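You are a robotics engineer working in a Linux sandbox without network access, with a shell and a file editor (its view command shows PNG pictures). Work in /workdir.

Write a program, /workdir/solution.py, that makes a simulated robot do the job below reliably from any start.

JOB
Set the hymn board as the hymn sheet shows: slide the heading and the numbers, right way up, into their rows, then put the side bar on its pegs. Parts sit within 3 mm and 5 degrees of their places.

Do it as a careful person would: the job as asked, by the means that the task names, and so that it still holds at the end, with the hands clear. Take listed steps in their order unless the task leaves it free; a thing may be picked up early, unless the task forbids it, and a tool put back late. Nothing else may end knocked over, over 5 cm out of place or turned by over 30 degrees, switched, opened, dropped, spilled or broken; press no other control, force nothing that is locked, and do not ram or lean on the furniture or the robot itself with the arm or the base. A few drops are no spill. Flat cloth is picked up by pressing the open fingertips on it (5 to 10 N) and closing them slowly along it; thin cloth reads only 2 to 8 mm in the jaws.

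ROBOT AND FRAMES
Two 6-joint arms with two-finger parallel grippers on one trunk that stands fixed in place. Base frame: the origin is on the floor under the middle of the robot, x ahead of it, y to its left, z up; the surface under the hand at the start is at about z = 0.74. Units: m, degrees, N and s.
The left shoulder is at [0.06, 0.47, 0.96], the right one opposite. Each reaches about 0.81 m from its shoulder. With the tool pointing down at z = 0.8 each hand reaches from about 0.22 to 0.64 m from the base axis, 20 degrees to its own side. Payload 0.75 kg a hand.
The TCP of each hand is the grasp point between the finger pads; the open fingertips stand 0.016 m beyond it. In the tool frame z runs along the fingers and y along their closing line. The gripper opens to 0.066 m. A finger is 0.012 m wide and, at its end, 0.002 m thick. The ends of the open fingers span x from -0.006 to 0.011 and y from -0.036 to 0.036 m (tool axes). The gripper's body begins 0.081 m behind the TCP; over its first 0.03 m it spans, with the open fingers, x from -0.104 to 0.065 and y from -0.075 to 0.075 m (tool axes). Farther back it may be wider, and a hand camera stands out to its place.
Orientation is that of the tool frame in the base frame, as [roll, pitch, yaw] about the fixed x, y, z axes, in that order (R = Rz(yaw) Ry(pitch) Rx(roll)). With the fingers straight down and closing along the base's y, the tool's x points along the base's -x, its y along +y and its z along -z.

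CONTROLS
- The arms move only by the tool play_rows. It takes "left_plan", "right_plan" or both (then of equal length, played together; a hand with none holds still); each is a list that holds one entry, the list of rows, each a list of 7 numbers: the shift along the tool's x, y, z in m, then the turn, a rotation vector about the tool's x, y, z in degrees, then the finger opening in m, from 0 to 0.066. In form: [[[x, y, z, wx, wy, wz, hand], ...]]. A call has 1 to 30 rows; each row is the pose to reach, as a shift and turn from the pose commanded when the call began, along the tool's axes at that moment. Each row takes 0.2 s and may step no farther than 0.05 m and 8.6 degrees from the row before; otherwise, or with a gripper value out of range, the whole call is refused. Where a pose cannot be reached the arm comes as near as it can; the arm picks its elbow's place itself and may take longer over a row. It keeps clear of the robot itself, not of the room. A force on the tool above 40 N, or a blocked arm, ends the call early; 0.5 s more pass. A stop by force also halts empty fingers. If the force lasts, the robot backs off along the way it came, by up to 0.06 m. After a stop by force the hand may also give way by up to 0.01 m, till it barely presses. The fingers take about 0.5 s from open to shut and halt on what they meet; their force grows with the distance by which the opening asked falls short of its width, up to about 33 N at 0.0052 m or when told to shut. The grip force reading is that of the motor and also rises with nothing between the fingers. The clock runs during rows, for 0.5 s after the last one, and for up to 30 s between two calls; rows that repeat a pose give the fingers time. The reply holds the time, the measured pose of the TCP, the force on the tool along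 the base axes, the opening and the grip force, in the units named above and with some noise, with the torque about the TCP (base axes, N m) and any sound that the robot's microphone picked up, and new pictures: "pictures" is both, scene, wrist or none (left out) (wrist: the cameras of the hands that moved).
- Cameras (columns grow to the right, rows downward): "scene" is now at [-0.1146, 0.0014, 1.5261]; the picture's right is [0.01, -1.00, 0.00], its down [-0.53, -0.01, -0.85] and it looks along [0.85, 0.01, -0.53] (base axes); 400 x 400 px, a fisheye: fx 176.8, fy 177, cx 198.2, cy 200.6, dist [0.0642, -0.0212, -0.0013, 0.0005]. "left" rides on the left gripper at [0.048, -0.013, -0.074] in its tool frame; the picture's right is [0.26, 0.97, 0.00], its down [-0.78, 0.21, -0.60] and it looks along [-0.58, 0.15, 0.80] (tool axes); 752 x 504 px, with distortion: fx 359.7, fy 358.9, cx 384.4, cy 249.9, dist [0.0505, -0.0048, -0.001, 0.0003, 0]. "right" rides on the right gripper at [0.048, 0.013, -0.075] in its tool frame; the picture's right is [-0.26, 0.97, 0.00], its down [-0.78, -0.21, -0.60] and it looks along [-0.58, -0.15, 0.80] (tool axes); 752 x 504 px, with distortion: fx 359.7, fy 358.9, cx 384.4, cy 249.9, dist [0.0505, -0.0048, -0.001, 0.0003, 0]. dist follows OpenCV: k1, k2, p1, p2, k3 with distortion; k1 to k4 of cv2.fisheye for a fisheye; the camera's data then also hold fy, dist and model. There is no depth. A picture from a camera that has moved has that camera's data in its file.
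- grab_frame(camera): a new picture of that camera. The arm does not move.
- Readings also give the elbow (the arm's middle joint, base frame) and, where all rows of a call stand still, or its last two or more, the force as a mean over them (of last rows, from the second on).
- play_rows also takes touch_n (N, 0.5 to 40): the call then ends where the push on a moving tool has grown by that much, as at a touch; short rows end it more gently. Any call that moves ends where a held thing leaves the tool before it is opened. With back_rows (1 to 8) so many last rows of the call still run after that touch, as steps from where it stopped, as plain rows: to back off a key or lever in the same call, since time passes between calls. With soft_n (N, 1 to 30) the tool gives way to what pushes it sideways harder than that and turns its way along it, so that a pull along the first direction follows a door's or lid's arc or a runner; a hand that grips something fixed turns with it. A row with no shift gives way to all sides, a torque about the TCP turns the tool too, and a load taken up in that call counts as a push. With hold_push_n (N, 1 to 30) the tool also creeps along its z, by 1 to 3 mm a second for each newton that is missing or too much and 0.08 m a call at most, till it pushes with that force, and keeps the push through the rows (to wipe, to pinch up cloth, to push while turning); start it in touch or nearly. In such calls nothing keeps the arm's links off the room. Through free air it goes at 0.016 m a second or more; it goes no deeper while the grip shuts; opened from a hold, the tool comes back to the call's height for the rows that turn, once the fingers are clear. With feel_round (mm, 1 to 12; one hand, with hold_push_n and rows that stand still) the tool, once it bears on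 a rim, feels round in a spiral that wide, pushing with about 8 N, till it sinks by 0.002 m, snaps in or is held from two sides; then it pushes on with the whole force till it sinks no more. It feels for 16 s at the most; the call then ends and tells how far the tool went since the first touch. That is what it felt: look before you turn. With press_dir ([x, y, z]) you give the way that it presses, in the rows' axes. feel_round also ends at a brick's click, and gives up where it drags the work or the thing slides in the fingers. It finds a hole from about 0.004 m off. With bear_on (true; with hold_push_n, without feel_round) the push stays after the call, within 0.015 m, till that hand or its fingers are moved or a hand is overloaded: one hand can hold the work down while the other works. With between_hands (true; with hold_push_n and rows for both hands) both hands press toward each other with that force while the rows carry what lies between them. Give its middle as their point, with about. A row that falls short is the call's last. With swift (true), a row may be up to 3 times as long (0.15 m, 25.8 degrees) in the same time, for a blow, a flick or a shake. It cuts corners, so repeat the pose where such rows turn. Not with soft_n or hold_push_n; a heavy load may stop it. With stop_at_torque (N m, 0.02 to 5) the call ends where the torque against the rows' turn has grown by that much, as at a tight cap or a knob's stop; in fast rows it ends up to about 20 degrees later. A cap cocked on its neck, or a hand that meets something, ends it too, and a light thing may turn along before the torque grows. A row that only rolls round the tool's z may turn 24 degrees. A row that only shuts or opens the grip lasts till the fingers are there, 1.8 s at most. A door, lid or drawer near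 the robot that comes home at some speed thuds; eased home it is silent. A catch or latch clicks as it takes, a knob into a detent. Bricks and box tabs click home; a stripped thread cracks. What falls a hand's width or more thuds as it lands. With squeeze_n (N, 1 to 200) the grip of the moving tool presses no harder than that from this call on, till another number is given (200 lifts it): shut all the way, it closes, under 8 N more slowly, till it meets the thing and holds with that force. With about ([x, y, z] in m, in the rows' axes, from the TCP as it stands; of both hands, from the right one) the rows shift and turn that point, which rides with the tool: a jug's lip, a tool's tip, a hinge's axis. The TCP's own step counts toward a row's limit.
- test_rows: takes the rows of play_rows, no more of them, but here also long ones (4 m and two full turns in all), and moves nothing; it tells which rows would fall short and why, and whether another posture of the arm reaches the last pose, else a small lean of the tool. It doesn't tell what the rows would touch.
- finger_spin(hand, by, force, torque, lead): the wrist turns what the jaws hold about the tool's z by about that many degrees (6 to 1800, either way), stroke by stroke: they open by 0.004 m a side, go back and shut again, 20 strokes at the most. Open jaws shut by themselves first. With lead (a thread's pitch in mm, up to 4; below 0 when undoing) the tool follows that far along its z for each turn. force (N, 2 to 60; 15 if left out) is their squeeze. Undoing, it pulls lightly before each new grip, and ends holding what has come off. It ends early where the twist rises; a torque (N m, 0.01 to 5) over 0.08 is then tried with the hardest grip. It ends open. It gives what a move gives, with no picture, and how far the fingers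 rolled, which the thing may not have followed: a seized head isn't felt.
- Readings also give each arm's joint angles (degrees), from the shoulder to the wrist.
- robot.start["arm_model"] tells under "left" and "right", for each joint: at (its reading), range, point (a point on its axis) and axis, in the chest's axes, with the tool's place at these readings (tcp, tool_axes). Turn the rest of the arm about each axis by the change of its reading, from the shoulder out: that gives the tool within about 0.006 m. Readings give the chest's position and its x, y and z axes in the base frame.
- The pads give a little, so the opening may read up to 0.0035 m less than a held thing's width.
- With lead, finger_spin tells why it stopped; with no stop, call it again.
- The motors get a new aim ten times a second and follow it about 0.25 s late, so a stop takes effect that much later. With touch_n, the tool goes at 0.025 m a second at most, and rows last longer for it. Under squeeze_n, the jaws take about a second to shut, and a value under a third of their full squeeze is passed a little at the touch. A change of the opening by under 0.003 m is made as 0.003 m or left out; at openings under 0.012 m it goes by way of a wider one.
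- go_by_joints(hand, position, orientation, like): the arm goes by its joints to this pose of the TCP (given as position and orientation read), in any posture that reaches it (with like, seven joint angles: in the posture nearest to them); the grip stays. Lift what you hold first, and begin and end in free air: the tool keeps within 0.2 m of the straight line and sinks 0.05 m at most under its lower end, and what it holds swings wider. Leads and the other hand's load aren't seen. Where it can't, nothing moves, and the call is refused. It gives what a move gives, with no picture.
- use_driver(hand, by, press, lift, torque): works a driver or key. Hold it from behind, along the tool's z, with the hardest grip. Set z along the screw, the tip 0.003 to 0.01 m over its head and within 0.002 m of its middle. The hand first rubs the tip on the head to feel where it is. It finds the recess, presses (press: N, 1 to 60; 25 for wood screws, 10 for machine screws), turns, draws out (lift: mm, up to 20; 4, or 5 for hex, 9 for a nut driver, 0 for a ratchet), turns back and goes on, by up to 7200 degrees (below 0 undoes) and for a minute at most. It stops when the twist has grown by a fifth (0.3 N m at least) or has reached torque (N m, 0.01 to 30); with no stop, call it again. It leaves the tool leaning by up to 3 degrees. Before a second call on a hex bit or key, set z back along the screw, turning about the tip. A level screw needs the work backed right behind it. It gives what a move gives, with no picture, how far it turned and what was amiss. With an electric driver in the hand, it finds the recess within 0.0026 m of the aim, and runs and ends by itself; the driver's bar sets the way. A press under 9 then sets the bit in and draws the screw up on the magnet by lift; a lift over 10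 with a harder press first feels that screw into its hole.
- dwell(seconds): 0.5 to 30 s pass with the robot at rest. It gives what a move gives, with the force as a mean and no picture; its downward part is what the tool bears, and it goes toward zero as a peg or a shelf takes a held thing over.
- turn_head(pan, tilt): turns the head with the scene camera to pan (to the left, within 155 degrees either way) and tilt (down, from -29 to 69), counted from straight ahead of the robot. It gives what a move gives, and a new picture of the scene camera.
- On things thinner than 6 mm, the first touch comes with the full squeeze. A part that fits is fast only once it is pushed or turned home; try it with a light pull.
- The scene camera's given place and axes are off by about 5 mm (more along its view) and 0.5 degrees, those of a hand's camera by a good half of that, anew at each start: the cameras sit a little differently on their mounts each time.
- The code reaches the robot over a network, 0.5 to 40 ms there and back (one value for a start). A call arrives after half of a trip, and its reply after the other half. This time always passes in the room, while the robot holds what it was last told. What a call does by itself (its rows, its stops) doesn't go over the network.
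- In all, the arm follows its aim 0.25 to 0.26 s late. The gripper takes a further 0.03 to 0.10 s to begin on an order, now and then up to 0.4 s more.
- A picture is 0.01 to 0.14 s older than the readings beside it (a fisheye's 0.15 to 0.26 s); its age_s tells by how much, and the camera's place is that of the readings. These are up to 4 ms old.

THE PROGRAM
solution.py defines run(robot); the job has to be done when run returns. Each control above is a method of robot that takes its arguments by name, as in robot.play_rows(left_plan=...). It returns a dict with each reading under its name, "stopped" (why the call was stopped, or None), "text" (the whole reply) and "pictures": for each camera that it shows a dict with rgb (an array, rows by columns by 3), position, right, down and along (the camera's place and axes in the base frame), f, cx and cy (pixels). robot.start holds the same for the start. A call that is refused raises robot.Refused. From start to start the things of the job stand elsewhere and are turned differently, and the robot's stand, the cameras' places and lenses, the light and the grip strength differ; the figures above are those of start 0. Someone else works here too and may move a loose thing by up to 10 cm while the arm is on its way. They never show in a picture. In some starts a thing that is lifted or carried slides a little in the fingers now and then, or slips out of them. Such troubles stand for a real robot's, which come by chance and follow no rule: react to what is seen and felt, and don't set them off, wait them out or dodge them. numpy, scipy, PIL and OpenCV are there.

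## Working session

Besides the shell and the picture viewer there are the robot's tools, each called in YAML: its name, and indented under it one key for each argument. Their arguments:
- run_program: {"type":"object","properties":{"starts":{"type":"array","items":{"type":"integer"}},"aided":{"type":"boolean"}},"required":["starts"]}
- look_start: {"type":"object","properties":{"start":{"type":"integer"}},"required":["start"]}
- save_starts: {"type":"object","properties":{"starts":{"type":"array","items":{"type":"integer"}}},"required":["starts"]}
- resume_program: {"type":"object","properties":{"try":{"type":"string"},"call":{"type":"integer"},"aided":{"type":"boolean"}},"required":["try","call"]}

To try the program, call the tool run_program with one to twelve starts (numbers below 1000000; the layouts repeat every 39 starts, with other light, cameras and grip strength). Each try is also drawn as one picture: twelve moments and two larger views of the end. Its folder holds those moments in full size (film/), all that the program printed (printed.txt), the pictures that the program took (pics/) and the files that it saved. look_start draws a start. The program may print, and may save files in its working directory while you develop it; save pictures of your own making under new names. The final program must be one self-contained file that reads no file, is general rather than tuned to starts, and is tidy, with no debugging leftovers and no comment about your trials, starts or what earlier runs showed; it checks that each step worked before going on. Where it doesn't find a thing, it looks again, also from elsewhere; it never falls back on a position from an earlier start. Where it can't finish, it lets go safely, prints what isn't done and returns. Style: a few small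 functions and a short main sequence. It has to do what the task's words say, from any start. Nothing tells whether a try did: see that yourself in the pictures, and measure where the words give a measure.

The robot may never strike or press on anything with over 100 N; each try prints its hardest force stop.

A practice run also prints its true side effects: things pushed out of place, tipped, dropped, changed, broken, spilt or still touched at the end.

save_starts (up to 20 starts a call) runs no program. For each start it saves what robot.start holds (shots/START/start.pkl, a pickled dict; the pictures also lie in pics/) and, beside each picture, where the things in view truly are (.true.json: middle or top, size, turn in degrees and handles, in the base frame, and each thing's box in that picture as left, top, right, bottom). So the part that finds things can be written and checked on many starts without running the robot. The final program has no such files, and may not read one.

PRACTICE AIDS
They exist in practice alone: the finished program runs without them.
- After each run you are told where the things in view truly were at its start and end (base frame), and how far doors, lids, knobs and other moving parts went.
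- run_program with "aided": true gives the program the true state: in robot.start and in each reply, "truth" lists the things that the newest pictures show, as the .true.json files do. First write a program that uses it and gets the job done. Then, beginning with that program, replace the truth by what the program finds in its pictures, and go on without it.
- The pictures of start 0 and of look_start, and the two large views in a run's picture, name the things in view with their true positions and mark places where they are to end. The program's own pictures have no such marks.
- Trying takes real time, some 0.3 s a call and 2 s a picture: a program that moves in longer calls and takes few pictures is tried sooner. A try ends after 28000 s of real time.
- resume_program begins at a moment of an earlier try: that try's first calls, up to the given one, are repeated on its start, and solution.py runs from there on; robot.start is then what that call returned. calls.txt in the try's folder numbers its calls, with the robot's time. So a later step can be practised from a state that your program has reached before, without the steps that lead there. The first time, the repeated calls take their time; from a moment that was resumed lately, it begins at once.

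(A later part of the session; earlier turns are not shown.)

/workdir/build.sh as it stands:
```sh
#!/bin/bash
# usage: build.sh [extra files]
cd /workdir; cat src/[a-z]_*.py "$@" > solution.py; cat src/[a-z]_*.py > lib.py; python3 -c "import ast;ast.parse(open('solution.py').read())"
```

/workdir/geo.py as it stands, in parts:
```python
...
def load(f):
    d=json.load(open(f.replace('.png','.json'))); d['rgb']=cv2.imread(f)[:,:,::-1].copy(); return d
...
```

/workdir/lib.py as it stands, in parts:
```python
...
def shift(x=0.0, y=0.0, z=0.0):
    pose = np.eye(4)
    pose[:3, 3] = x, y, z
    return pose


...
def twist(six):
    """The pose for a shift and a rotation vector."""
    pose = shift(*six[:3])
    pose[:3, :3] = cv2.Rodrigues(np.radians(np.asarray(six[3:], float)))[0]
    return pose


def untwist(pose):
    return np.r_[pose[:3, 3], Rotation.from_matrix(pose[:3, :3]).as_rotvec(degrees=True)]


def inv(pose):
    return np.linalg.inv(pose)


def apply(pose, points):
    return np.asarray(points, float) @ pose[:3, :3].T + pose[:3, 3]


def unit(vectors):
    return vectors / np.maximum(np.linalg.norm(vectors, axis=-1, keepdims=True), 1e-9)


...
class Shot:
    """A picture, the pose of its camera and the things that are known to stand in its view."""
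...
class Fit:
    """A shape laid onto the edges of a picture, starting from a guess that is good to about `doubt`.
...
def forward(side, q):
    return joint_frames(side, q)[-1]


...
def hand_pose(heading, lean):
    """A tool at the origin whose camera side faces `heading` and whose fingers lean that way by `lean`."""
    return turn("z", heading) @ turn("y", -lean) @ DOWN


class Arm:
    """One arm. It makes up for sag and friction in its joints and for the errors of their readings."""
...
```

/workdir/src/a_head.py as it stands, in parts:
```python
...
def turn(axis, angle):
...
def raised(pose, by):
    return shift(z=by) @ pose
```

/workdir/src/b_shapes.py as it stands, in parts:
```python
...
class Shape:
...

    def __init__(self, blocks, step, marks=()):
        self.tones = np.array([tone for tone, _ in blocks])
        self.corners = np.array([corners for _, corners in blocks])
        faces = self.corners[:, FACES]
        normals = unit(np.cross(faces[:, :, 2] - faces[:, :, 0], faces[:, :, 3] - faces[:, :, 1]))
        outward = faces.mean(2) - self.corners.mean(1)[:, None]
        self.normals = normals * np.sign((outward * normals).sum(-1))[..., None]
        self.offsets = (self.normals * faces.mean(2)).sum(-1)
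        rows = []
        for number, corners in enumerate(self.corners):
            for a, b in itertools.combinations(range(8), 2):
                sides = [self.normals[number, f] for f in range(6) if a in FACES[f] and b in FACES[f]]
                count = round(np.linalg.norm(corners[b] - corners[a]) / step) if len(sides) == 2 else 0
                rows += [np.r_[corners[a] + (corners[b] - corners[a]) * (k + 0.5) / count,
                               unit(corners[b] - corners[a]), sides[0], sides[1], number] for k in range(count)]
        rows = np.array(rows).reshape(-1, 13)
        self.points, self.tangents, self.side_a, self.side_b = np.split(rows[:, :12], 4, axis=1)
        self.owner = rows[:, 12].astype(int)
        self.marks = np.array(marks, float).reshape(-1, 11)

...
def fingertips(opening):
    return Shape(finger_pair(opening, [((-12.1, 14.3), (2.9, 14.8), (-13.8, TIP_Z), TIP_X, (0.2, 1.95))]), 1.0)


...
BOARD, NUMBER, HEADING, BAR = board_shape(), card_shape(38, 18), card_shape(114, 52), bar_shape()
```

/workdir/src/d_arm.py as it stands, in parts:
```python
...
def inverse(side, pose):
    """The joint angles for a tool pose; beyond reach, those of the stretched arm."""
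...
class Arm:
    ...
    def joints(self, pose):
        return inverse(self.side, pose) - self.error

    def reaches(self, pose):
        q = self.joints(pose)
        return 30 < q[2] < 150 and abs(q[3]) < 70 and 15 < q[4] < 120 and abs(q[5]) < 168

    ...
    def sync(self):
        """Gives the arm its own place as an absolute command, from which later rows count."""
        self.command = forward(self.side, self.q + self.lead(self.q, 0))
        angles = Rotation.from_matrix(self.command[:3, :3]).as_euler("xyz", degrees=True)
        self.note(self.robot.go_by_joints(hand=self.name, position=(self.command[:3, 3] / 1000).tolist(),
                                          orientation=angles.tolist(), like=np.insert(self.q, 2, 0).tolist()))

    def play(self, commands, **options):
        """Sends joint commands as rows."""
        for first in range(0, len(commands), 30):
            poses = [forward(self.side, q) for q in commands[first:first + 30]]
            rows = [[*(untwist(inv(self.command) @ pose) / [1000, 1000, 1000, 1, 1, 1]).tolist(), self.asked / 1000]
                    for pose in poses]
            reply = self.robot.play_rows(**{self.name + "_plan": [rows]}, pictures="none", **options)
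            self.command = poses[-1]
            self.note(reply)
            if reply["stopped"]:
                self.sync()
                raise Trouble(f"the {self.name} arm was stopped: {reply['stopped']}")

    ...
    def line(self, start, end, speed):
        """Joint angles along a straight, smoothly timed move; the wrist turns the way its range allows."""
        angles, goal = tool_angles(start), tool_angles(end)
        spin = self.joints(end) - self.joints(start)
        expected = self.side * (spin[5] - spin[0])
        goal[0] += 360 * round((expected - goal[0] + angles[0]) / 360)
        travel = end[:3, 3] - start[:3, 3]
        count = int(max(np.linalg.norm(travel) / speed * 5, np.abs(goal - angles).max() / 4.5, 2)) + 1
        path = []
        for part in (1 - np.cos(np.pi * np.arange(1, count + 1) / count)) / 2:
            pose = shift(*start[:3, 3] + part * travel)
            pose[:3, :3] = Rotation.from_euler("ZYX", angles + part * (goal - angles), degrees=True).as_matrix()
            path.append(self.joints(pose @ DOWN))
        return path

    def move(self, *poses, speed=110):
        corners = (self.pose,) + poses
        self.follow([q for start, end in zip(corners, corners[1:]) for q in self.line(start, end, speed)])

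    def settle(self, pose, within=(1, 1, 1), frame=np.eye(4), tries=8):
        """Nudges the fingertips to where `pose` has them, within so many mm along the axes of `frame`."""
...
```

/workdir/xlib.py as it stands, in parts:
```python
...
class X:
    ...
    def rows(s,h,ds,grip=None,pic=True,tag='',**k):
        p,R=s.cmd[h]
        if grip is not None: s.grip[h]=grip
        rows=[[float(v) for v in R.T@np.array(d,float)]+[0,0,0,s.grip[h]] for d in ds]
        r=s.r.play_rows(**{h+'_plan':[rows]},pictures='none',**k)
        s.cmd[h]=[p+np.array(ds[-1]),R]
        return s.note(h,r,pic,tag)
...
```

```bash
cd /workdir && python3 - <<'E'
import re
s=open('src/b_shapes.py').read()
s=s.replace('''    def __init__(self, blocks, step, marks=()):''','''    def __init__(self, blocks, step, marks=(), above=-np.inf):''')
s=s.replace('''        rows = np.array(rows).reshape(-1, 13)
''','''        rows = np.array([row for row in rows if row[2] > above]).reshape(-1, 13)
''')
s=s.replace('''(0.2, 1.95))]), 1.0)''','''(0.2, 1.95))]), 1.0, above=-13)''')
open('src/b_shapes.py','w').write(s)
E
cat > src/e_calibrate.py <<'E'


# ---------------------------------------------------------------- calibration

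def view_pose(arm, point, heading, lean, distance):
    """The tool pose from which the camera has `point` in the clear part of its picture."""
    hand = hand_pose(heading, lean)
    return shift(*point - apply(hand @ arm.stated_mount, distance * unit(np.array([0, -0.27, 1])))) @ hand


def fit_mount(arm, picture):
    """Finds where the camera truly sits on the hand, from the fingertips in its picture."""
    fit = Fit(Shot(picture, arm.mount), fingertips(arm.opening), np.eye(4), (4, 3, 4, 0.25, 0.25, 0.25), 25)
    arm.mount = inv(fit.pose) @ arm.mount
    return fit


def solve_errors(arm, sightings, board):
    """Joint errors and camera mount that put the board in one level place in all pictures."""
    doubt = np.r_[0.5, 0.5, 0.5, 1.5, 1.5, 1.5, 0.3, 0.3, 0.3, 0.2, 0.2, 0.2, 100, 100, 100, 30]

    def misfit(x):
        place = board @ twist([*x[12:15], 0, 0, x[15]])
        misses = [root @ untwist(inv(forward(arm.side, q + x[:6]) @ arm.mount @ twist(x[6:12]) @ seen) @ place)
                  for q, seen, root in sightings]
        return np.r_[np.ravel(misses), x / doubt]

    best = least_squares(misfit, np.r_[arm.error, np.zeros(10)], loss="soft_l1", x_scale=np.minimum(doubt, 2))
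    return best.x[:6], arm.mount @ twist(best.x[6:12]), board @ twist([*best.x[12:15], 0, 0, best.x[15]]), best.fun


def sighting(arm, shot, fit):
    spread = np.linalg.inv(fit.weight + 1e-6 * np.eye(6)) + np.diag([0.3, 0.3, 0.3, 0.08, 0.08, 0.08]) ** 2
    return arm.q, inv(shot.pose) @ fit.pose, np.linalg.cholesky(np.linalg.inv(spread)).T


def search(shot, shape, guess, spread, enough):
    """The best fit from guesses that are strewn ever wider round the given one."""
    fits, chance = [], np.random.default_rng(0)
    for scale in np.linspace(0, 1, 40):
        start = guess @ twist(scale * spread * chance.uniform(-1, 1, 6) * [1, 1, 0.3, 0, 0, 0.15])
        fits.append(Fit(shot, shape, start, (10, 10, 6, 3, 3, 3), 20))
        if fits[-1].share > enough:
            break
    return max(fits, key=lambda fit: fit.share)
E
cat > t2.py <<'E'
from lib import *
import pickle,time
np.set_printoptions(suppress=True,linewidth=200,precision=2)
class R: pass
for s in range(0,40,3):
    r=R(); r.start=pickle.load(open(f'shots/{s}/start.pkl','rb'))
    for h in('left','right'):
        a=Arm(r,h); f=fit_mount(a,r.start['pictures'][h]); m1=a.mount; f2=fit_mount(a,r.start['pictures'][h]); print(s,h,round(f.share,2),f.count,untwist(inv(a.stated_mount)@m1),untwist(f2.pose))
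import json
for s in range(40):
    t=json.load(open(f'shots/{s}/pics/000_scene.true.json'))['things']
    print(s,[(x['foot_top_z'][0]) for x in t if x['name']=='hymn board'],end=' ')
E
./build.sh && python3 t2.py
```

```text
0 left 0.99 149 [-1.34 -1.88 -9.36 -0.01 -0.08  0.17] [-0.01 -0.02  0.03 -0.04  0.   -0.03]
0 right 0.96 144 [ 0.9   0.   -4.31 -0.19  0.02  0.1 ] [ 0.01 -0.    0.   -0.01  0.1  -0.01]
3 left 0.97 145 [ 1.58  0.22  2.84  0.1   0.04 -0.06] [ 0.    0.   -0.01  0.01 -0.04  0.01]
3 right 0.97 145 [ 1.09  1.95  1.99 -0.09  0.07  0.05] [-0.    0.01  0.01  0.03  0.04  0.01]
6 left 0.95 142 [-0.9  -0.56 -1.99  0.12  0.1  -0.17] [ 0.    0.01 -0.01  0.03 -0.04  0.02]
6 right 0.99 149 [-0.51  0.36  5.9   0.09  0.    0.16] [-0.    0.01 -0.    0.02 -0.02  0.01]
9 left 0.93 140 [ 0.2  -0.05 -1.89 -0.    0.04 -0.2 ] [0.   0.01 0.   0.   0.02 0.01]
9 right 0.98 147 [ 2.51  1.04 -0.88 -0.14 -0.06  0.35] [ 0.01 -0.01  0.   -0.01  0.06 -0.03]
12 left 0.98 147 [ 1.04 -1.31 -0.54 -0.03 -0.04 -0.12] [-0.   -0.01  0.01 -0.03  0.03 -0.01]
12 right 1.0 150 [-1.44 -1.8   0.25  0.05 -0.03  0.28] [ 0.   -0.   -0.    0.01 -0.01 -0.01]
15 left 0.99 148 [-2.66  0.7   1.04  0.01  0.05 -0.22] [ 0.    0.01 -0.01  0.01  0.01  0.01]
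15 right 0.97 145 [ 0.33 -1.94 -4.24  0.2  -0.15  0.23] [ 0.01 -0.02 -0.03 -0.06 -0.09 -0.05]
18 left 0.99 148 [ 1.1   0.44 -1.21  0.08  0.14  0.02] [ 0.01  0.02 -0.02  0.07 -0.05  0.04]
18 right 0.99 149 [-1.91 -1.03  1.61 -0.12 -0.02  0.01] [ 0.   -0.   -0.01 -0.02  0.04 -0.01]
21 left 0.99 148 [ 2.91 -1.21 -1.79  0.2   0.1  -0.37] [-0.    0.02 -0.03  0.02 -0.09  0.04]
21 right 0.97 145 [ 0.34  2.36  1.5   0.04 -0.15  0.21] [ 0.   -0.02 -0.02 -0.05 -0.01 -0.04]
24 left 1.0 150 [ 0.96  1.96 -1.18  0.24  0.12 -0.24] [-0.    0.01 -0.01  0.01 -0.09  0.02]
24 right 1.0 150 [ 3.06  3.46 -1.5  -0.13  0.1   0.17] [-0.    0.01  0.02  0.04  0.06  0.01]
27 left 0.97 146 [-2.32  0.2   1.51 -0.   -0.02  0.26] [ 0.   -0.   -0.    0.01 -0.02 -0.  ]
27 right 0.97 146 [-0.44  2.04  5.84  0.02  0.01  0.11] [-0.    0.    0.    0.01  0.    0.  ]
30 left 1.0 150 [-2.46 -1.66 -0.92 -0.14 -0.04 -0.05] [ 0.   -0.    0.01 -0.01  0.06 -0.  ]
30 right 0.99 149 [ 0.29 -0.81  2.53 -0.07 -0.04  0.02] [ 0.01 -0.01 -0.01 -0.03  0.03 -0.02]
33 left 0.97 145 [-1.73 -2.15 -0.1   0.04 -0.04 -0.02] [-0.   -0.01  0.01 -0.03 -0.01 -0.02]
33 right 0.47 70 [-1.52 -3.93 -0.32 -0.03  0.04  0.05] [-5.17 -5.14 12.11  0.07 -0.01 -0.2 ]
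36 left 0.95 142 [ 0.84  2.1   8.19 -0.11 -0.06 -0.06] [ 0.   -0.01 -0.   -0.02  0.05 -0.01]
36 right 1.0 150 [-0.81 -0.2   4.24 -0.19  0.12  0.22] [-0.    0.02  0.01  0.05  0.09  0.02]
39 left 0.99 148 [-0.13 -2.36  4.29 -0.09 -0.14 -0.3 ] [-0.01 -0.02  0.03 -0.08  0.05 -0.04]
39 right 0.99 148 [ 1.94 -0.71 -2.78  0.01 -0.1   0.32] [ 0.01 -0.02 -0.01 -0.03  0.01 -0.04]
0 [0.74] 1 [0.74] 2 [0.74] 3 [0.74] 4 [0.74] 5 [0.74] 6 [0.74] 7 [0.74] 8 [0.74] 9 [0.74] 10 [0.74] 11 [0.74] 12 [0.74] 13 [0.74] 14 [0.74] 15 [0.74] 16 [0.74] 17 [0.74] 18 [0.74] 19 [0.74] 20 [0.74] 21 [0.74] 22 [0.74] 23 [0.74] 24 [0.74] 25 [0.74] 26 [0.74] 27 [0.74] 28 [0.74] 29 [0.74] 30 [0.74] 31 [0.74] 32 [0.74] 33 [0.74] 34 [0.74] 35 [0.74] 36 [0.74] 37 [0.74] 38 [0.74] 39 [0.74] 
```

```bash
cd /workdir && cat > dev.py <<'E'


import pickle
np.set_printoptions(suppress=True, linewidth=200, precision=2)
LOG = []


class Spy:
    def __init__(self, robot):
        self.r, self.start, self.Refused, self.n = robot, robot.start, robot.Refused, 0

    def __getattr__(self, name):
        def call(**k):
            r = getattr(self.r, name)(**k)
            self.n += 1
            LOG.append(dict(kind='call', n=self.n, name=name, args=k, r={a: b for a, b in r.items() if a != 'pictures'}))
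            return r
        return call


_play = Arm.play
def play(self, commands, **o):
    q0 = self.q
    try:
        return _play(self, commands, **o)
    finally:
        LOG.append(dict(kind='play', h=self.name, q0=q0, cmds=np.array(commands), q=self.q, force=self.force, drift=self.drift.copy(), opening=self.opening))
Arm.play = play
_follow = Arm.follow
def follow(self, path, *a, **k):
    q0 = self.q
    r = _follow(self, path, *a, **k)
    LOG.append(dict(kind='follow', h=self.name, q0=q0, path=np.array(path), q=self.q, way=self.way, cmd=inverse(self.side, self.command), force=self.force))
    return r
Arm.follow = follow
_look = Arm.look
def look(self, tag=''):
    s = _look(self)
    LOG.append(dict(kind='look', tag=tag, h=self.name, q=self.q, pose=s.pose, tool=self.pose, opening=self.opening, n=self.robot.n, pic=s.lens))
    return s
Arm.look = look


def dump():
    pickle.dump(LOG, open('log.pkl', 'wb'))


def truth(robot, name):
    t = robot.start['truth']
    t = t['things'] if isinstance(t, dict) else t
    return [shift(x['centre'][0] * 1000, x['centre'][1] * 1000, x['foot_top_z'][0] * 1000) @ turn('z', x['yaw']) for x in t if x['name'] == name]


def flat(p):
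    return np.r_[p[:3, 3], Rotation.from_matrix(p[:3, :3]).as_euler('xyz', degrees=True)]
E
cat > x1.py <<'E'


def calib(arm, board):
    sights = []
    for heading, lean, d, u in ((0, 20, 200, 40), (-40, 5, 180, 0), (25, 10, 170, 20), (-60, 30, 200, 20), (-20, 30, 160, 40), (-45, 15, 230, 0)):
        pose = view_pose(arm, apply(board, [u * -arm.side - 20 * arm.side, -90, 15]), heading * arm.side, lean, d)
        if not arm.reaches(pose):
            print('unreach', heading, lean, arm.joints(pose)); continue
        arm.move(pose, speed=160)
        shot = arm.look('cal')
        if not sights:
            f = fit_mount(arm, shot.lens); print('mount', f.share, untwist(inv(arm.stated_mount) @ arm.mount))
            shot.pose = arm.pose @ arm.mount
        fit = search(shot, BOARD, board, 20, 0.6)
        sights.append(sighting(arm, shot, fit))
        err, mount, board, res = solve_errors(arm, sights, board)
        arm.error = err
        print(round(fit.share, 2), fit.count, flat(fit.pose), err, flat(board), np.abs(res).max())
    arm.mount = mount
    print('mount', untwist(inv(arm.stated_mount) @ arm.mount))
    return board


def run(robot):
    robot = Spy(robot)
    try:
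        arms = [Arm(robot, 'left'), Arm(robot, 'right')]
        for a in arms:
            a.sync()
            a.park = shift(300, 380 * a.side, 960) @ hand_pose(-30 * a.side, 0)
            a.move(a.park, speed=200)
        rs = np.random.RandomState(0)
        for a in arms:
            board = calib(a, shift(448, 61, 740) @ turn('z', -98))
            for k in range(14):
                while True:
                    p = shift(rs.uniform(280, 560), a.side * rs.uniform(-50, 300), rs.uniform(820, 850)) @ hand_pose(rs.uniform(-15, 15), rs.uniform(0, 30))
                    if a.reaches(p) and a.reaches(raised(p, -25)): break
                a.move(p, speed=150)
                e1 = untwist(inv(p) @ a.pose)
                p = raised(p, -25)
                a.move(p, speed=60)
                e2 = untwist(inv(p) @ a.pose)
                n = robot.n
                ok = a.settle(p, (0.3, 0.3, 0.4))
                print(e1, e2, ok, robot.n - n, untwist(inv(p) @ a.pose))
            print(a.drift)
            a.move(a.park, speed=200)
    finally:
        dump()
E
./build.sh dev.py x1.py
```

```text
(no output)
```

run_program:
  starts: [0]

```text
start 0: the program crashed; ended at 68 s after 21 calls; force stops 0; side effects: none; picture: runs/010_start0/film.png
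truly, at the start (base frame, m): hymn board middle [0.448, 0.061, 0.754], turned -98.0 degrees; side bar middle [0.406, 0.461, 0.747], turned 85.0 degrees; number card middle [0.377, 0.265, 0.754], turned -87.0 degrees; number card middle [0.459, 0.333, 0.754], turned -91.0 degrees; number card middle [0.459, 0.265, 0.754], turned -91.0 degrees; number card middle [0.295, 0.333, 0.754], turned -92.0 degrees; number card middle [0.541, 0.333, 0.754], turned -89.0 degrees; number card middle [0.353, -0.191, 0.754], turned -91.0 degrees; number card middle [0.295, 0.265, 0.754], turned -90.0 degrees; number card middle [0.435, -0.19, 0.754], turned -88.0 degrees; number card middle [0.377, 0.333, 0.754], turned -90.0 degrees; number card middle [0.541, 0.265, 0.754], turned -91.0 degrees; number card middle [0.352, -0.123, 0.754], turned -89.0 degrees; number card middle [0.434, -0.122, 0.754], turned -87.0 degrees; heading card middle [0.541, -0.154, 0.754], turned -88.0 degrees; card rest middle [0.476, -0.155, 0.746], turned -89.0 degrees
truly, at the end (base frame, m): hymn board middle [0.448, 0.061, 0.754], turned -98.0 degrees; side bar middle [0.406, 0.461, 0.747], turned 85.0 degrees; number card middle [0.377, 0.265, 0.754], turned -87.0 degrees; number card middle [0.459, 0.265, 0.754], turned -91.0 degrees; number card middle [0.295, 0.333, 0.754], turned -92.0 degrees; number card middle [0.541, 0.333, 0.754], turned -89.0 degrees; number card middle [0.353, -0.191, 0.754], turned -91.0 degrees; number card middle [0.295, 0.265, 0.754], turned -90.0 degrees; number card middle [0.435, -0.19, 0.754], turned -88.0 degrees; number card middle [0.541, 0.265, 0.754], turned -91.0 degrees; number card middle [0.352, -0.123, 0.754], turned -89.0 degrees; number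 card middle [0.434, -0.122, 0.754], turned -87.0 degrees; heading card middle [0.541, -0.154, 0.754], turned -88.0 degrees; card rest middle [0.418, 0.299, 0.746], turned -90.0 degrees; brass keeper middle [0.297, -0.39, 0.748], turned -82.0 degrees; brass keeper middle [0.297, -0.465, 0.748], turned -98.0 degrees
mount 0.9933333333333333 [-1.32 -1.84 -9.39 -0.   -0.1   0.14]
0.73 318 [452.66  68.29 738.07  -0.28   1.13 -96.44] [ 0.   -0.08 -0.08  0.32 -0.85  0.27] [453.74  62.36 740.88   0.     0.   -96.28] 0.5678381449158303
unreach -40 5 [  50.72   31.66   85.11   -1.41   59.33 -169.02]
0.72 332 [453.19  63.33 740.65   0.02   0.04 -96.3 ] [-0.   -0.31  0.08  0.35 -0.91 -0.22] [452.43  62.16 741.85   0.     0.   -96.77] 0.9399868438851947
0.81 339 [452.05  59.88 739.98  -0.89   0.02 -97.27] [-0.   -0.32  0.57  0.39 -1.51 -0.7 ] [451.36  61.27 739.68   0.     0.   -97.31] 2.406830301970038
0.7 269 [450.75  62.22 739.44  -0.01   0.04 -97.41] [ 0.   -0.21  0.31  0.33 -1.4  -0.58] [452.03  61.03 740.04   0.     0.   -97.21] 2.2793522105860204
unreach -45 15 [  50.71   20.21   95.18   -2.27   51.01 -172.64]
mount [-1.08 -1.7  -9.33 -0.03 -0.1   0.05]
Traceback (most recent call last):
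  File "solution.py", line 589, in run
    a.move(p, speed=150)
    ~~~~~~^^^^^^^^^^^^^^
  File "solution.py", line 429, in move
    self.follow([q for start, end in zip(corners, corners[1:]) for q in self.line(start, end, speed)])
    ~~~~~~~~~~~^^^^^^^^^^^^^^^^^^^^^^^^^^^^^^^^^^^^^^^^^^^^^^^^^^^^^^^^^^^^^^^^^^^^^^^^^^^^^^^^^^^^^^^
  File "solution.py", line 527, in follow
    r = _follow(self, path, *a, **k)
  File "solution.py", line 407, in follow
    self.play([q + self.lead(q, way) for q, way in zip(path, ways)] + [path[-1] + self.lead(path[-1], ways[-1])])
    ~~~~~~~~~^^^^^^^^^^^^^^^^^^^^^^^^^^^^^^^^^^^^^^^^^^^^^^^^^^^^^^^^^^^^^^^^^^^^^^^^^^^^^^^^^^^^^^^^^^^^^^^^^^^^
  File "solution.py", line 520, in play
    return _play(self, commands, **o)
  File "solution.py", line 394, in play
    reply = self.robot.play_rows(**{self.name + "_plan": [rows]}, pictures="none", **options)
  File "solution.py", line 509, in call
    r = getattr(self.r, name)(**k)
Refused: row 3 steps farther than a row can; nothing moved
```

```bash
cd /workdir && python3 - <<'E'
s=open('src/d_arm.py').read()
s=s.replace("np.abs(goal - angles).max() / 4.5, 2)) + 1","np.linalg.norm(goal - angles) / 4.5, 2)) + 1")
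s=s.replace('''        """Sends joint commands as rows."""
        for first in range(0, len(commands), 30):
            poses = [forward(self.side, q) for q in commands[first:first + 30]]
''','''        """Sends joint commands as rows, with more rows in between where a step would be too long."""
        way = [self.command]
        for q in commands:
            last, step = way[-1], untwist(inv(way[-1]) @ forward(self.side, q))
            parts = 1 + int(max(np.linalg.norm(step[:3]) / 48, np.linalg.norm(step[3:]) / 8.3))
            way += [last @ twist(step * (k + 1) / parts) for k in range(parts)]
        for first in range(1, len(way), 30):
            poses = way[first:first + 30]
''')
open('src/d_arm.py','w').write(s)
s=open('x1.py').read()
s=s.replace("hand_pose(-30 * a.side, 0)","hand_pose(40 * a.side, 0)").replace("(-40, 5, 180, 0), (25, 10, 170, 20), (-60, 30, 200, 20), (-20, 30, 160, 40), (-45, 15, 230, 0)","(40, 0, 180, 20), (80, -5, 170, 0), (150, -20, 200, 60), (-20, 30, 160, 40), (-25, 5, 230, 0)")
open('x1.py','w').write(s)
E
./build.sh dev.py x1.py
```

```text
(no output)
```

run_program:
  starts: [0]

```text
start 0: the program ran to its end; ended at 354 s after 260 calls; force stops 0; side effects: none; picture: runs/011_start0/film.png
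truly, at the start (base frame, m): hymn board middle [0.448, 0.061, 0.754], turned -98.0 degrees; side bar middle [0.406, 0.461, 0.747], turned 85.0 degrees; number card middle [0.377, 0.265, 0.754], turned -87.0 degrees; number card middle [0.459, 0.333, 0.754], turned -91.0 degrees; number card middle [0.459, 0.265, 0.754], turned -91.0 degrees; number card middle [0.295, 0.333, 0.754], turned -92.0 degrees; number card middle [0.541, 0.333, 0.754], turned -89.0 degrees; number card middle [0.353, -0.191, 0.754], turned -91.0 degrees; number card middle [0.295, 0.265, 0.754], turned -90.0 degrees; number card middle [0.435, -0.19, 0.754], turned -88.0 degrees; number card middle [0.377, 0.333, 0.754], turned -90.0 degrees; number card middle [0.541, 0.265, 0.754], turned -91.0 degrees; number card middle [0.352, -0.123, 0.754], turned -89.0 degrees; number card middle [0.434, -0.122, 0.754], turned -87.0 degrees; heading card middle [0.541, -0.154, 0.754], turned -88.0 degrees; card rest middle [0.476, -0.155, 0.746], turned -89.0 degrees
truly, at the end (base frame, m): hymn board middle [0.448, 0.061, 0.754], turned -98.0 degrees; side bar middle [0.406, 0.461, 0.747], turned 85.0 degrees; number card middle [0.377, 0.265, 0.754], turned -87.0 degrees; number card middle [0.459, 0.333, 0.754], turned -91.0 degrees; number card middle [0.459, 0.265, 0.754], turned -91.0 degrees; number card middle [0.295, 0.333, 0.754], turned -92.0 degrees; number card middle [0.541, 0.333, 0.754], turned -89.0 degrees; number card middle [0.353, -0.191, 0.754], turned -91.0 degrees; number card middle [0.295, 0.265, 0.754], turned -90.0 degrees; number card middle [0.435, -0.19, 0.754], turned -88.0 degrees; number card middle [0.377, 0.333, 0.754], turned -90.0 degrees; number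 card middle [0.541, 0.265, 0.754], turned -91.0 degrees; number card middle [0.352, -0.123, 0.754], turned -89.0 degrees; number card middle [0.434, -0.122, 0.754], turned -87.0 degrees; heading card middle [0.541, -0.154, 0.754], turned -88.0 degrees; brass keeper middle [0.297, -0.39, 0.748], turned -82.0 degrees
 741.06   0.     0.   -97.6 ] 1.0136887118522238
0.68 304 [448.03  65.44 740.67   0.08  -0.16 -97.5 ] [-0.   -0.28  0.26  1.6  -1.47  0.09] [447.37  66.67 740.82   0.     0.   -97.17] 1.0653486864117554
0.7 330 [447.56  66.75 740.61  -0.02  -0.09 -97.24] [-0.   -0.29  0.18  1.6  -1.38  0.  ] [447.54  66.97 741.42   0.     0.   -97.13] 1.064361432083476
0.73 626 [447.36  67.47 740.42  -0.19  -0.06 -97.24] [ 0.   -0.33  0.31  1.47 -1.42  0.18] [447.97  66.26 741.12   0.     0.   -97.34] 1.0419234615543498
0.79 286 [448.03  65.97 741.71   0.32  -0.04 -97.33] [ 0.   -0.34  0.3   1.47 -1.38  0.32] [448.01  65.83 741.3    0.     0.   -97.48] 1.0555336803167743
unreach -25 5 [  59.77   66.22   11.01   -4.35  100.07 -146.09]
mount [ 0.58 -0.09 -4.44 -0.34  0.08  0.08]
[ 0.19 -1.7   0.32 -0.2  -0.08  0.05] [ 1.81 -0.81  0.9   0.11  0.32  0.04] False 8 [0.2  0.1  0.47 0.07 0.02 0.13]
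[ 0.58 -1.57  1.    0.04  0.24 -0.12] [ 0.9   1.22  0.46 -0.11 -0.13  0.45] False 8 [0.48 0.17 0.42 0.12 0.08 0.06]
[-0.19  3.18 -0.32  0.12 -0.11  0.11] [-0.35 -0.37  0.1   0.13  0.17  0.36] False 8 [-0.42 -0.1  -0.11 -0.08 -0.02  0.06]
[ 0.32  0.12  1.09 -0.2  -0.25 -0.08] [ 0.36  0.41 -1.47  0.13  0.09 -0.21] False 8 [ 0.02 -0.36  0.07  0.08  0.18 -0.12]
[-1.94  0.39  0.21 -0.01 -0.15  0.18] [ 0.2   0.11 -0.23 -0.31  0.07  0.04] True 0 [ 0.2   0.11 -0.23 -0.31  0.07  0.04]
[-2.41 -0.7   3.16 -0.41 -0.25 -0.32] [-0.14 -1.35 -0.82 -0.15 -0.21 -0.35] True 7 [-0.03 -0.1  -0.04 -0.05 -0.01 -0.24]
[-0.17  0.39  1.31  0.08 -0.16 -0.2 ] [-1.14  0.6   1.78 -0.04 -0.36 -0.12] False 8 [-0.69 -0.09 -0.48 -0.05 -0.27 -0.03]
[-0.87  1.22  0.55  0.11 -0.03  0.03] [-2.44 -0.23  1.15  0.05 -0.26 -0.1 ] True 5 [-0.09 -0.15  0.2   0.01  0.13 -0.01]
[ 0.66  3.62 -0.7   0.12 -0.13 -0.05] [ 0.03  0.38 -0.25 -0.28 -0.02  0.09] False 8 [-0.4   0.1   0.04  0.03 -0.22  0.27]
[-0.35 -1.13 -0.34 -0.08  0.05  0.08] [-0.2  -0.23  0.25  0.15  0.03 -0.05] True 0 [-0.2  -0.23  0.25  0.15  0.03 -0.05]
[-0.03 -0.82  1.64 -0.05 -0.16 -0.16] [-0.5   0.2   0.16 -0.06 -0.16  0.3 ] True 1 [ 0.03 -0.26  0.25  0.12 -0.05 -0.08]
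[-1.01 -0.83 -0.88  0.26  0.1  -0.28] [ 0.94  0.39 -0.02  0.21  0.1   0.16] False 8 [-0.1   0.08  0.11 -0.06  0.    0.06]
[ 0.76 -0.73  1.15  0.17 -0.18  0.05] [-0.17  1.18  0.39 -0.07  0.03  0.12] False 8 [ 0.39 -0.49  0.3   0.04  0.03  0.12]
[-0.06 -0.65  1.85 -0.12 -0.21  0.11] [ 1.06  0.76 -1.97  0.04  0.09 -0.  ] False 8 [-2.01  0.45  1.27 -0.07 -0.11  0.  ]
[-0.03 -0.24  0.23  0.04 -0.06  0.01]
```

```bash
cd /workdir && head -28 runs/011_start0/printed.txt; cat > t3.py <<'E'
from lib import *
import pickle
np.set_printoptions(suppress=True,linewidth=220,precision=2)
L=pickle.load(open('runs/011_start0/log.pkl','rb'))
F=[l for l in L if l['kind']=='follow']
for l in F[-45:]:
    print(len(l['path']),'want',l['path'][-1]-l['q0'],'got',l['q']-l['q0'],'cmd-q',l['cmd']-l['q'])
E
python3 t3.py
```

```text
mount 0.9866666666666667 [-1.3  -1.85 -9.38 -0.   -0.11  0.14]
0.74 315 [453.12  68.37 738.38  -0.24   1.15 -96.43] [ 0.   -0.08 -0.08  0.38 -0.85  0.28] [454.05  62.48 741.09   0.     0.   -96.22] 0.5668718475753044
0.65 325 [452.93  62.   740.84   0.06   0.13 -96.34] [-0.    0.12  0.08  0.45 -1.32 -0.14] [452.75  60.98 738.76   0.     0.   -96.69] 0.8797363963579956
0.8 394 [452.03  61.51 738.2   -0.1    0.29 -96.68] [-0.    0.1  -0.03  0.33 -1.36 -0.24] [453.    60.15 739.59   0.     0.   -96.83] 0.9272663075581207
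0.79 507 [453.77  60.47 739.09  -0.1   -0.27 -96.93] [-0.    0.22 -0.09  0.43 -1.4  -0.99] [452.45  59.04 738.64   0.     0.   -97.55] 1.386190066965775
0.69 266 [452.76  59.7  738.23  -0.08   0.18 -97.62] [ 0.    0.18 -0.11  0.36 -1.36 -0.71] [453.22  59.52 739.17   0.     0.   -97.3 ] 1.9672036889201288
0.71 317 [452.89  59.19 738.97   0.18  -0.54 -97.35] [ 0.    0.11  0.05  0.26 -1.37 -0.57] [452.81  60.52 738.92   0.     0.   -97.24] 2.189656141234071
mount [-1.24 -1.96 -9.53 -0.11 -0.16  0.08]
[-2.44  1.18  1.75  0.18 -0.27  0.27] [ 0.51  0.21  0.25  0.08 -0.07  0.26] True 1 [-0.06 -0.31 -0.31 -0.11  0.02 -0.24]
[-2.04 -0.88 -0.21  0.07 -0.11  0.1 ] [ 0.22 -1.42 -0.57  0.03 -0.12 -0.2 ] False 8 [-0.38 -0.95  1.16  0.21  0.07 -0.1 ]
[ 0.61 -1.84  2.09  0.03  0.12 -0.33] [-0.84 -1.71  0.58  0.31 -0.47  0.06] True 6 [ 0.16  0.27 -0.23  0.01  0.13  0.06]
[-1.79 -1.37 -0.09  0.03 -0.29  0.23] [-0.08 -2.41  1.83  0.43 -0.13  0.04] False 8 [0.78 0.53 0.   0.03 0.08 0.04]
[-0.42  1.12  0.63  0.21  0.18  0.11] [ 0.59  0.51  1.5   0.11 -0.21  0.19] False 8 [-0.38 -0.35 -0.36  0.2  -0.21  0.2 ]
[-0.76 -0.55 -0.1   0.05  0.04  0.12] [-0.48 -0.78 -0.34  0.02  0.03  0.2 ] False 8 [-0.9  -0.88  1.13  0.34 -0.17  0.11]
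[ 0.94  0.51 -0.89  0.03  0.18  0.06] [-0.91 -1.23 -0.6   0.13 -0.21 -0.05] False 8 [-0.36 -0.31  0.31  0.13 -0.11  0.25]
[ 0.38 -2.53  1.68  0.13  0.08 -0.01] [ 0.74 -1.21  0.56  0.03  0.04 -0.3 ] False 8 [-0.21 -0.52  0.31  0.03 -0.15 -0.02]
[-2.28 -0.51 -0.79 -0.09 -0.07  0.04] [-3.73 -1.12  1.53  0.46 -0.8   0.42] False 8 [ 1.01 -0.4   0.23  0.06  0.29  0.13]
[ 1.94 -1.5  -1.06  0.09  0.23  0.28] [-0.92 -1.79  0.04  0.08 -0.17  0.27] True 4 [ 0.11 -0.18  0.23  0.02  0.02  0.07]
[ 0.08 -0.85  1.15 -0.12  0.08 -0.27] [ 0.15 -0.38  0.86  0.06  0.18 -0.08] False 8 [-0.02  0.5  -0.47 -0.06 -0.01  0.12]
[ 0.47  1.16  0.19  0.3  -0.11  0.3 ] [ 1.71  0.09 -1.21 -0.1  -0.    0.28] False 8 [-0.17  0.53 -0.04 -0.07 -0.01  0.08]
[-3.47  2.04  1.84  0.02  0.   -0.06] [-1.16  0.87 -0.15 -0.02  0.21  0.42] True 2 [ 0.05  0.03 -0.21  0.01 -0.19  0.13]
[ 0.15 -0.47 -1.52  0.16 -0.04  0.25] [ 0.03 -0.03  0.64 -0.14  0.07  0.43] True 2 [ 0.03  0.07  0.25 -0.02 -0.04 -0.07]
[-0.12 -0.01 -0.1   0.07  0.12 -0.16]
mount 0.82 [ 0.69  0.11 -4.34 -0.16  0.09  0.04]
0.87 372 [453.23  57.29 740.89   1.2   -1.85 -97.07] [-0.   -0.1  -0.1   1.52 -1.17  0.44] [448.63  66.28 741.06   0.     0.   -97.6 ] 1.0136887118522238
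0.68 304 [448.03  65.44 740.67   0.08  -0.16 -97.5 ] [-0.   -0.28  0.26  1.6  -1.47  0.09] [447.37  66.67 740.82   0.     0.   -97.17] 1.0653486864117554
0.7 330 [447.56  66.75 740.61  -0.02  -0.09 -97.24] [-0.   -0.29  0.18  1.6  -1.38  0.  ] [447.54  66.97 741.42   0.     0.   -97.13] 1.064361432083476
0.73 626 [447.36  67.47 740.42  -0.19  -0.06 -97.24] [ 0.   -0.33  0.31  1.47 -1.42  0.18] [447.97  66.26 741.12   0.     0.   -97.34] 1.0419234615543498
3 want [ 0.54  4.09  0.31 -4.67 -3.27  5.86] got [ 0.6   4.11  0.2  -4.64 -2.9   5.96] cmd-q [ 0.18 -0.14  0.05 -0.22 -0.37  0.09]
2 want [-0.07  0.    0.11  0.   -0.38  0.  ] got [ 0.03  0.01 -0.01  0.18  0.03 -0.13] cmd-q [-0.17 -0.77  0.1  -0.26 -0.52  0.14]
2 want [-0.1   0.    0.12 -0.21 -0.4   0.  ] got [ 0.   -0.    0.06 -0.78 -0.33  0.25] cmd-q [-0.17 -0.75  0.04  0.37 -0.19 -0.24]
2 want [-0.1   0.    0.06  0.57  0.   -0.22] got [-0.1  -0.01  0.03  0.95  0.07 -0.65] cmd-q [-0.07 -0.75  0.01 -0.18 -0.08  0.29]
2 want [ 0.    0.    0.   -0.38 -0.14  0.43] got [-0.05 -0.02 -0.    0.09 -0.11  0.06] cmd-q [ 0.13 -0.73 -0.33 -0.63 -0.16  0.66]
2 want [ 0.04  0.    0.   -0.47  0.    0.37] got [-0.02 -0.01  0.02  0.01 -0.03  0.15] cmd-q [ 0.3  -0.74 -0.35 -0.65  0.02  0.51]
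2 want [ 0.06  0.    0.   -0.48  0.    0.22] got [ 0.01  0.01 -0.02  0.01  0.01  0.  ] cmd-q [ 0.28 -0.76 -0.32 -0.65 -0.02  0.5 ]
2 want [ 0.05  0.    0.   -0.49  0.    0.21] got [-0.01 -0.01  0.02 -0.01 -0.01 -0.  ] cmd-q [ 0.3  -0.74 -0.35 -0.65 -0.    0.51]
2 want [ 0.06  0.    0.   -0.48  0.    0.22] got [0. 0. 0. 0. 0. 0.] cmd-q [ 0.3  -0.75 -0.33 -0.65 -0.01  0.51]
5 want [ -4.35  -7.05   4.41  17.44  -3.3  -36.57] got [ -4.08  -7.06   4.39  17.1   -3.19 -35.94] cmd-q [-0.34 -1.25 -0.01  0.43 -0.26 -0.64]
3 want [-0.27  3.85  0.9  -3.67 -4.48  3.76] got [-0.3   3.86  0.98 -3.54 -4.7   3.57] cmd-q [-0.12 -0.12 -0.09 -0.18  0.04  0.33]
6 want [  4.95  22.55 -51.17  15.01  36.08  -4.79] got [  4.97  22.92 -51.55  15.09  36.23  -4.96] cmd-q [ 0.13 -0.64 -0.48  0.08 -0.02  0.07]
3 want [-0.03  1.77  1.62 -0.45 -3.5   0.84] got [-0.03  1.8   1.59 -0.37 -3.34  1.09] cmd-q [-0.14 -0.41  0.05 -0.19 -0.31 -0.  ]
2 want [ 0.    0.    0.    0.   -0.16 -0.25] got [-0.03  0.01  0.    0.08 -0.22 -0.46] cmd-q [ 0.03 -1.24 -0.34 -0.09 -0.14  0.08]
3 want [ 6.39 -0.94  2.5  -7.89 -0.64 21.23] got [ 6.53 -1.16  2.82 -7.9  -0.98 21.12] cmd-q [ 0.01 -1.83 -0.28 -0.14  0.4   0.35]
3 want [-0.14  2.68  0.41 -0.74 -2.7   1.34] got [-0.27  2.56  0.61 -0.74 -3.04  1.4 ] cmd-q [-0.06 -0.2  -0.25 -0.14  0.16  0.2 ]
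2 want [ 0.13  0.12 -0.2   0.    0.34  0.  ] got [ 0.02  0.34 -0.53  0.    0.71 -0.04] cmd-q [ 0.26 -0.5  -0.52 -0.02 -0.21  0.14]
2 want [ 0.11 -0.22  0.33  0.   -0.37  0.  ] got [-0.05 -0.15  0.19  0.27 -0.51 -0.2 ] cmd-q [ 0.31 -2.1   0.11 -0.29 -0.06  0.3 ]
2 want [ 0.16 -0.07  0.13 -0.27  0.13  0.  ] got [ 0.05 -0.07  0.2  -0.28  0.04 -0.03] cmd-q [ 0.26 -2.04 -0.05 -0.13  0.19  0.13]
2 want [ 0.11  0.   -0.07  0.    0.    0.21] got [ 0.04 -0.02 -0.03 -0.08 -0.02  0.27] cmd-q [ 0.22 -1.19 -0.77  0.06 -0.01  0.19]
2 want [0.07 0.   0.   0.   0.11 0.  ] got [ 0.01 -0.    0.   -0.06  0.09  0.04] cmd-q [ 0.21 -1.21 -0.37  0.04  0.12  0.05]
2 want [0.06 0.   0.   0.15 0.   0.  ] got [-0.03 -0.   -0.02  0.12  0.06 -0.11] cmd-q [ 0.24 -1.21 -0.34  0.13 -0.08  0.21]
2 want [0.09 0.   0.   0.   0.   0.  ] got [ 0.01  0.02 -0.02 -0.    0.    0.01] cmd-q [ 0.23 -1.23 -0.34 -0.01 -0.03  0.09]
2 want [0.08 0.   0.   0.   0.   0.  ] got [ 0.1   0.03 -0.01 -0.02  0.01  0.11] cmd-q [ 0.13 -1.24 -0.35  0.   -0.04 -0.01]
3 want [ -5.58 -11.05  10.86   7.59  -0.9  -20.61] got [ -5.68 -10.74  10.5    7.95  -0.84 -20.9 ] cmd-q [-0.05 -2.17  0.37 -0.24  0.04  0.24]
3 want [ 0.11  2.24  1.35 -0.95 -3.52  1.18] got [ 0.03  2.17  1.58 -1.05 -3.67  1.32] cmd-q [ 0.25 -0.35 -0.11 -0.13 -0.01  0.2 ]
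2 want [ 0.08  0.07 -0.23  0.11  0.14  0.  ] got [ 0.09  0.23 -0.3  -0.    0.37  0.07] cmd-q [ 0.17 -0.57 -0.58  0.15 -0.09  0.08]
2 want [ 0.   -0.17  0.08  0.11 -0.22 -0.21] got [-0.03  0.01 -0.01  0.18  0.02 -0.05] cmd-q [ 0.05 -2.18  0.16 -0.03 -0.41 -0.16]
2 want [ 0.   -0.17  0.09  0.   -0.24  0.  ] got [ 0.03 -0.07  0.03 -0.09 -0.03  0.08] cmd-q [-0.   -2.11  0.13  0.01 -0.39  0.06]
2 want [ 0.   -0.11  0.06  0.   -0.21 -0.24] got [0. 0. 0. 0. 0. 0.] cmd-q [ 0.02 -2.11  0.13 -0.08 -0.39 -0.25]
2 want [ 0.   -0.11  0.06  0.   -0.21 -0.24] got [0. 0. 0. 0. 0. 0.] cmd-q [ 0.02 -2.11  0.13 -0.08 -0.39 -0.25]
2 want [ 0.   -0.11  0.06  0.   -0.21 -0.24] got [-0.02 -0.07  0.03  0.11 -0.04 -0.1 ] cmd-q [ 0.05 -2.04  0.1  -0.19 -0.35 -0.14]
2 want [ 0.    0.    0.    0.   -0.17  0.  ] got [-0.01  0.08 -0.13  0.03 -0.24 -0.13] cmd-q [ 0.03 -1.3  -0.15 -0.11 -0.1   0.27]
2 want [ 0.   -0.11  0.16 -0.12  0.    0.  ] got [ 0.03 -0.01  0.02 -0.1   0.07  0.1 ] cmd-q [-0.01 -2.11  0.22 -0.22 -0.1   0.04]
4 want [  1.    13.44 -26.86  -5.49   3.51  -4.75] got [  1.01  13.94 -27.54  -5.39   3.93  -4.73] cmd-q [ 0.16 -1.03 -0.07 -0.32 -0.33 -0.03]
3 want [-0.02  1.71  1.53 -0.89 -3.34  1.16] got [-0.09  1.39  1.72 -0.87 -3.33  1.06] cmd-q [-0.06 -0.36  0.   -0.26 -0.31  0.39]
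2 want [ 0.07  0.32 -0.2   0.    0.    0.  ] got [ 0.24  0.3  -0.11 -0.1  -0.01  0.42] cmd-q [ 0.02 -0.57 -0.73 -0.03 -0.16 -0.25]
2 want [-0.17  0.   -0.09  0.    0.   -0.31] got [-0.24 -0.01 -0.39  0.32  0.1  -0.52] cmd-q [-0.1  -1.47 -0.34 -0.44 -0.28  0.22]
2 want [ 0.07  0.    0.3  -0.24 -0.1   0.2 ] got [ 0.18  0.02  0.69 -0.61 -0.39  0.84] cmd-q [ 0.04 -1.51 -0.16  0.12 -0.01 -0.26]
2 want [-0.12  0.   -0.38  0.38  0.29 -0.64] got [-0.04  0.01 -0.01  0.27  0.08 -0.4 ] cmd-q [-0.26 -1.49 -1.05  0.22  0.25 -0.3 ]
2 want [-0.08  0.   -0.38  0.11  0.21 -0.23] got [0. 0. 0. 0. 0. 0.] cmd-q [-0.26 -1.48 -1.05  0.26  0.25 -0.37]
2 want [-0.08  0.   -0.38  0.11  0.21 -0.23] got [-0.05 -0.02  0.06  0.01 -0.05 -0.04] cmd-q [-0.21 -1.47 -1.1   0.25  0.3  -0.34]
2 want [-0.04  0.   -0.43  0.1   0.26  0.  ] got [ 0.   -0.01 -0.    0.    0.01 -0.01] cmd-q [-0.21 -1.47 -1.1   0.25  0.29  0.01]
2 want [-0.04  0.   -0.43  0.1   0.25  0.  ] got [0. 0. 0. 0. 0. 0.] cmd-q [-0.21 -1.48 -1.1   0.25  0.29  0.01]
13 want [-23.27 -65.16  61.66  17.41  22.85  18.63] got [-23.41 -65.28  61.76  17.49  22.89  18.3 ] cmd-q [-0.04 -0.92  0.03  0.09  0.03  0.2 ]
```

```bash
cd /workdir && for r in 007 008 009; do echo == $r; sed -n '/^def run/,$p' runs/${r}_start0/solution.py; ls runs/${r}_start0; done; cat st.py
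```

```text
== 007
def run(robot):
    j=J(robot,'right'); rs=np.random.RandomState(0)
    j.go([.33,-.15,.95],flip=1)
    j.go([.42,-.03,.86],flip=1,tilt=20); q0=j.qc.copy()
    st=np.array([.04,.15,.1,.08,.08,.08])
    for k in list(range(1,21))+list(range(19,-21,-1))+list(range(-19,1)): j.play([q0+k*st],'ramp')
    for k in range(12): j.play([q0+st*10*rs.uniform(0,1,6)]*1+[q0+st*20]*2+[q0+st*10,q0],'rep_minus')
    for k in range(12): j.play([q0-st*10]+[q0-st*20]*2+[q0-st*10,q0+st*.2*k],'rep_plus')
    for k in range(12): j.play([q0-st*10]+[q0-st*20]*2+[q0-st*(20-20*i/8)+st*.2*k for i in range(1,9)],'rep_plus_slow')
    for k in range(12): j.play([q0+st*.2*k+st*13*(-1)**(i//2)*(1-i/28) for i in range(29)],'dither')
    for k in range(4): j.got(robot.dwell(seconds=3),'dwell')
    pickle.dump(j.log,open('log.pkl','wb'))
calls.txt
film
film.png
pics
printed.txt
solution.py
== 008
def run(robot):
    j=J(robot,'right'); rs=np.random.RandomState(0)
    j.go([.33,-.15,.95],flip=1)
    j.go([.42,-.03,.86],flip=1,tilt=20); q0=j.qc.copy()
    st=np.array([.04,.15,.1,.08,.08,.08])
    for k in list(range(1,21))+list(range(19,-21,-1))+list(range(-19,1)): j.play([q0+k*st],'ramp')
    for k in range(12): j.play([q0+st*10*rs.uniform(0,1,6)]*1+[q0+st*20]*2+[q0+st*10,q0],'rep_minus')
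    for k in range(12): j.play([q0-st*10]+[q0-st*20]*2+[q0-st*10,q0+st*.2*k],'rep_plus')
    for k in range(12): j.play([q0-st*10]+[q0-st*20]*2+[q0-st*(20-20*i/8)+st*.2*k for i in range(1,9)],'rep_plus_slow')
    pickle.dump(j.log,open('log.pkl','wb'))
    for k in range(12): j.play([q0+st*.2*k+st*14*np.sin(i*np.pi/2)*(1-i/28) for i in range(1,29)],'dither')
    for k in range(4): j.got(robot.dwell(seconds=3),'dwell')
    pickle.dump(j.log,open('log.pkl','wb'))
calls.txt
film
film.png
log.pkl
pics
printed.txt
solution.py
== 009
def run(robot):
    j=J(robot,'right'); rs=np.random.RandomState(0)
    j.go([.33,-.15,.95],flip=1)
    j.go([.42,-.03,.86],flip=1,tilt=20); q0=j.qc.copy()
    for k in range(3): j.got(robot.dwell(seconds=1),'dwell')
    for k in range(10): j.play([q0]*3,'zero')
    for k in range(15): j.play([q0+[0,0,0,0,0,1e-3*k]]*3,'tiny')
    for k in range(30): j.play([q0+[0,0,0,0,0,.3*k]]*3,'j5')
    q0=j.qc.copy()
    for k in range(30): j.play([q0+[.05*k,0,0,0,0,0]]*3,'j0')
    q0=j.qc.copy()
    for k in range(30): j.play([q0+[0,0,-.1*k,0,0,0]]*3,'j2')
    pickle.dump(j.log,open('log.pkl','wb'))
calls.txt
film
film.png
log.pkl
pics
printed.txt
solution.py
from fitboard import *
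D=pickle.load(open('D.pkl','rb')); p=pickle.load(open('pb.pkl','rb')); V,t=board(p); S=samples(V,3); B=flat(448,61,740,-98)
for x in D:
    l=x['l'];h=l['h']
    if l['tag'][:4] not in('step','base'): continue
    d=x['d'];d['img']=cv2.GaussianBlur(d['rgb'].astype(np.float32),(0,0),.6)
    T,_,_=fit(d,x['T'],V,t,S,(4,2.5,2.5))
    G=pose(Rot.from_euler('xyz',l['g'][h+'_orientation'],degrees=True).as_matrix(),np.array(l['g'][h+'_position'])*1000) if h+'_position' in l['g'] else None
    X=inv(x['C'])@pose(Rot.from_euler('xyz',l['r'][h+'_orientation'],degrees=True).as_matrix(),np.array(l['r'][h+'_position'])*1000)
    true=(B@inv(T)@X)[:3,3]; rd=np.array(l['r'][h+'_position'])*1000; c=l['cmd'][0]*1000
    if l['tag']=='base': c0=c;t0=true-rd
    print(h[0],l['tag'],'cmd',(c-c0).round(1),'read',(rd-c0).round(1),'true-read',(true-rd-t0).round(1),l['r'][h+'_contact_force'],l['r']['time'])
```

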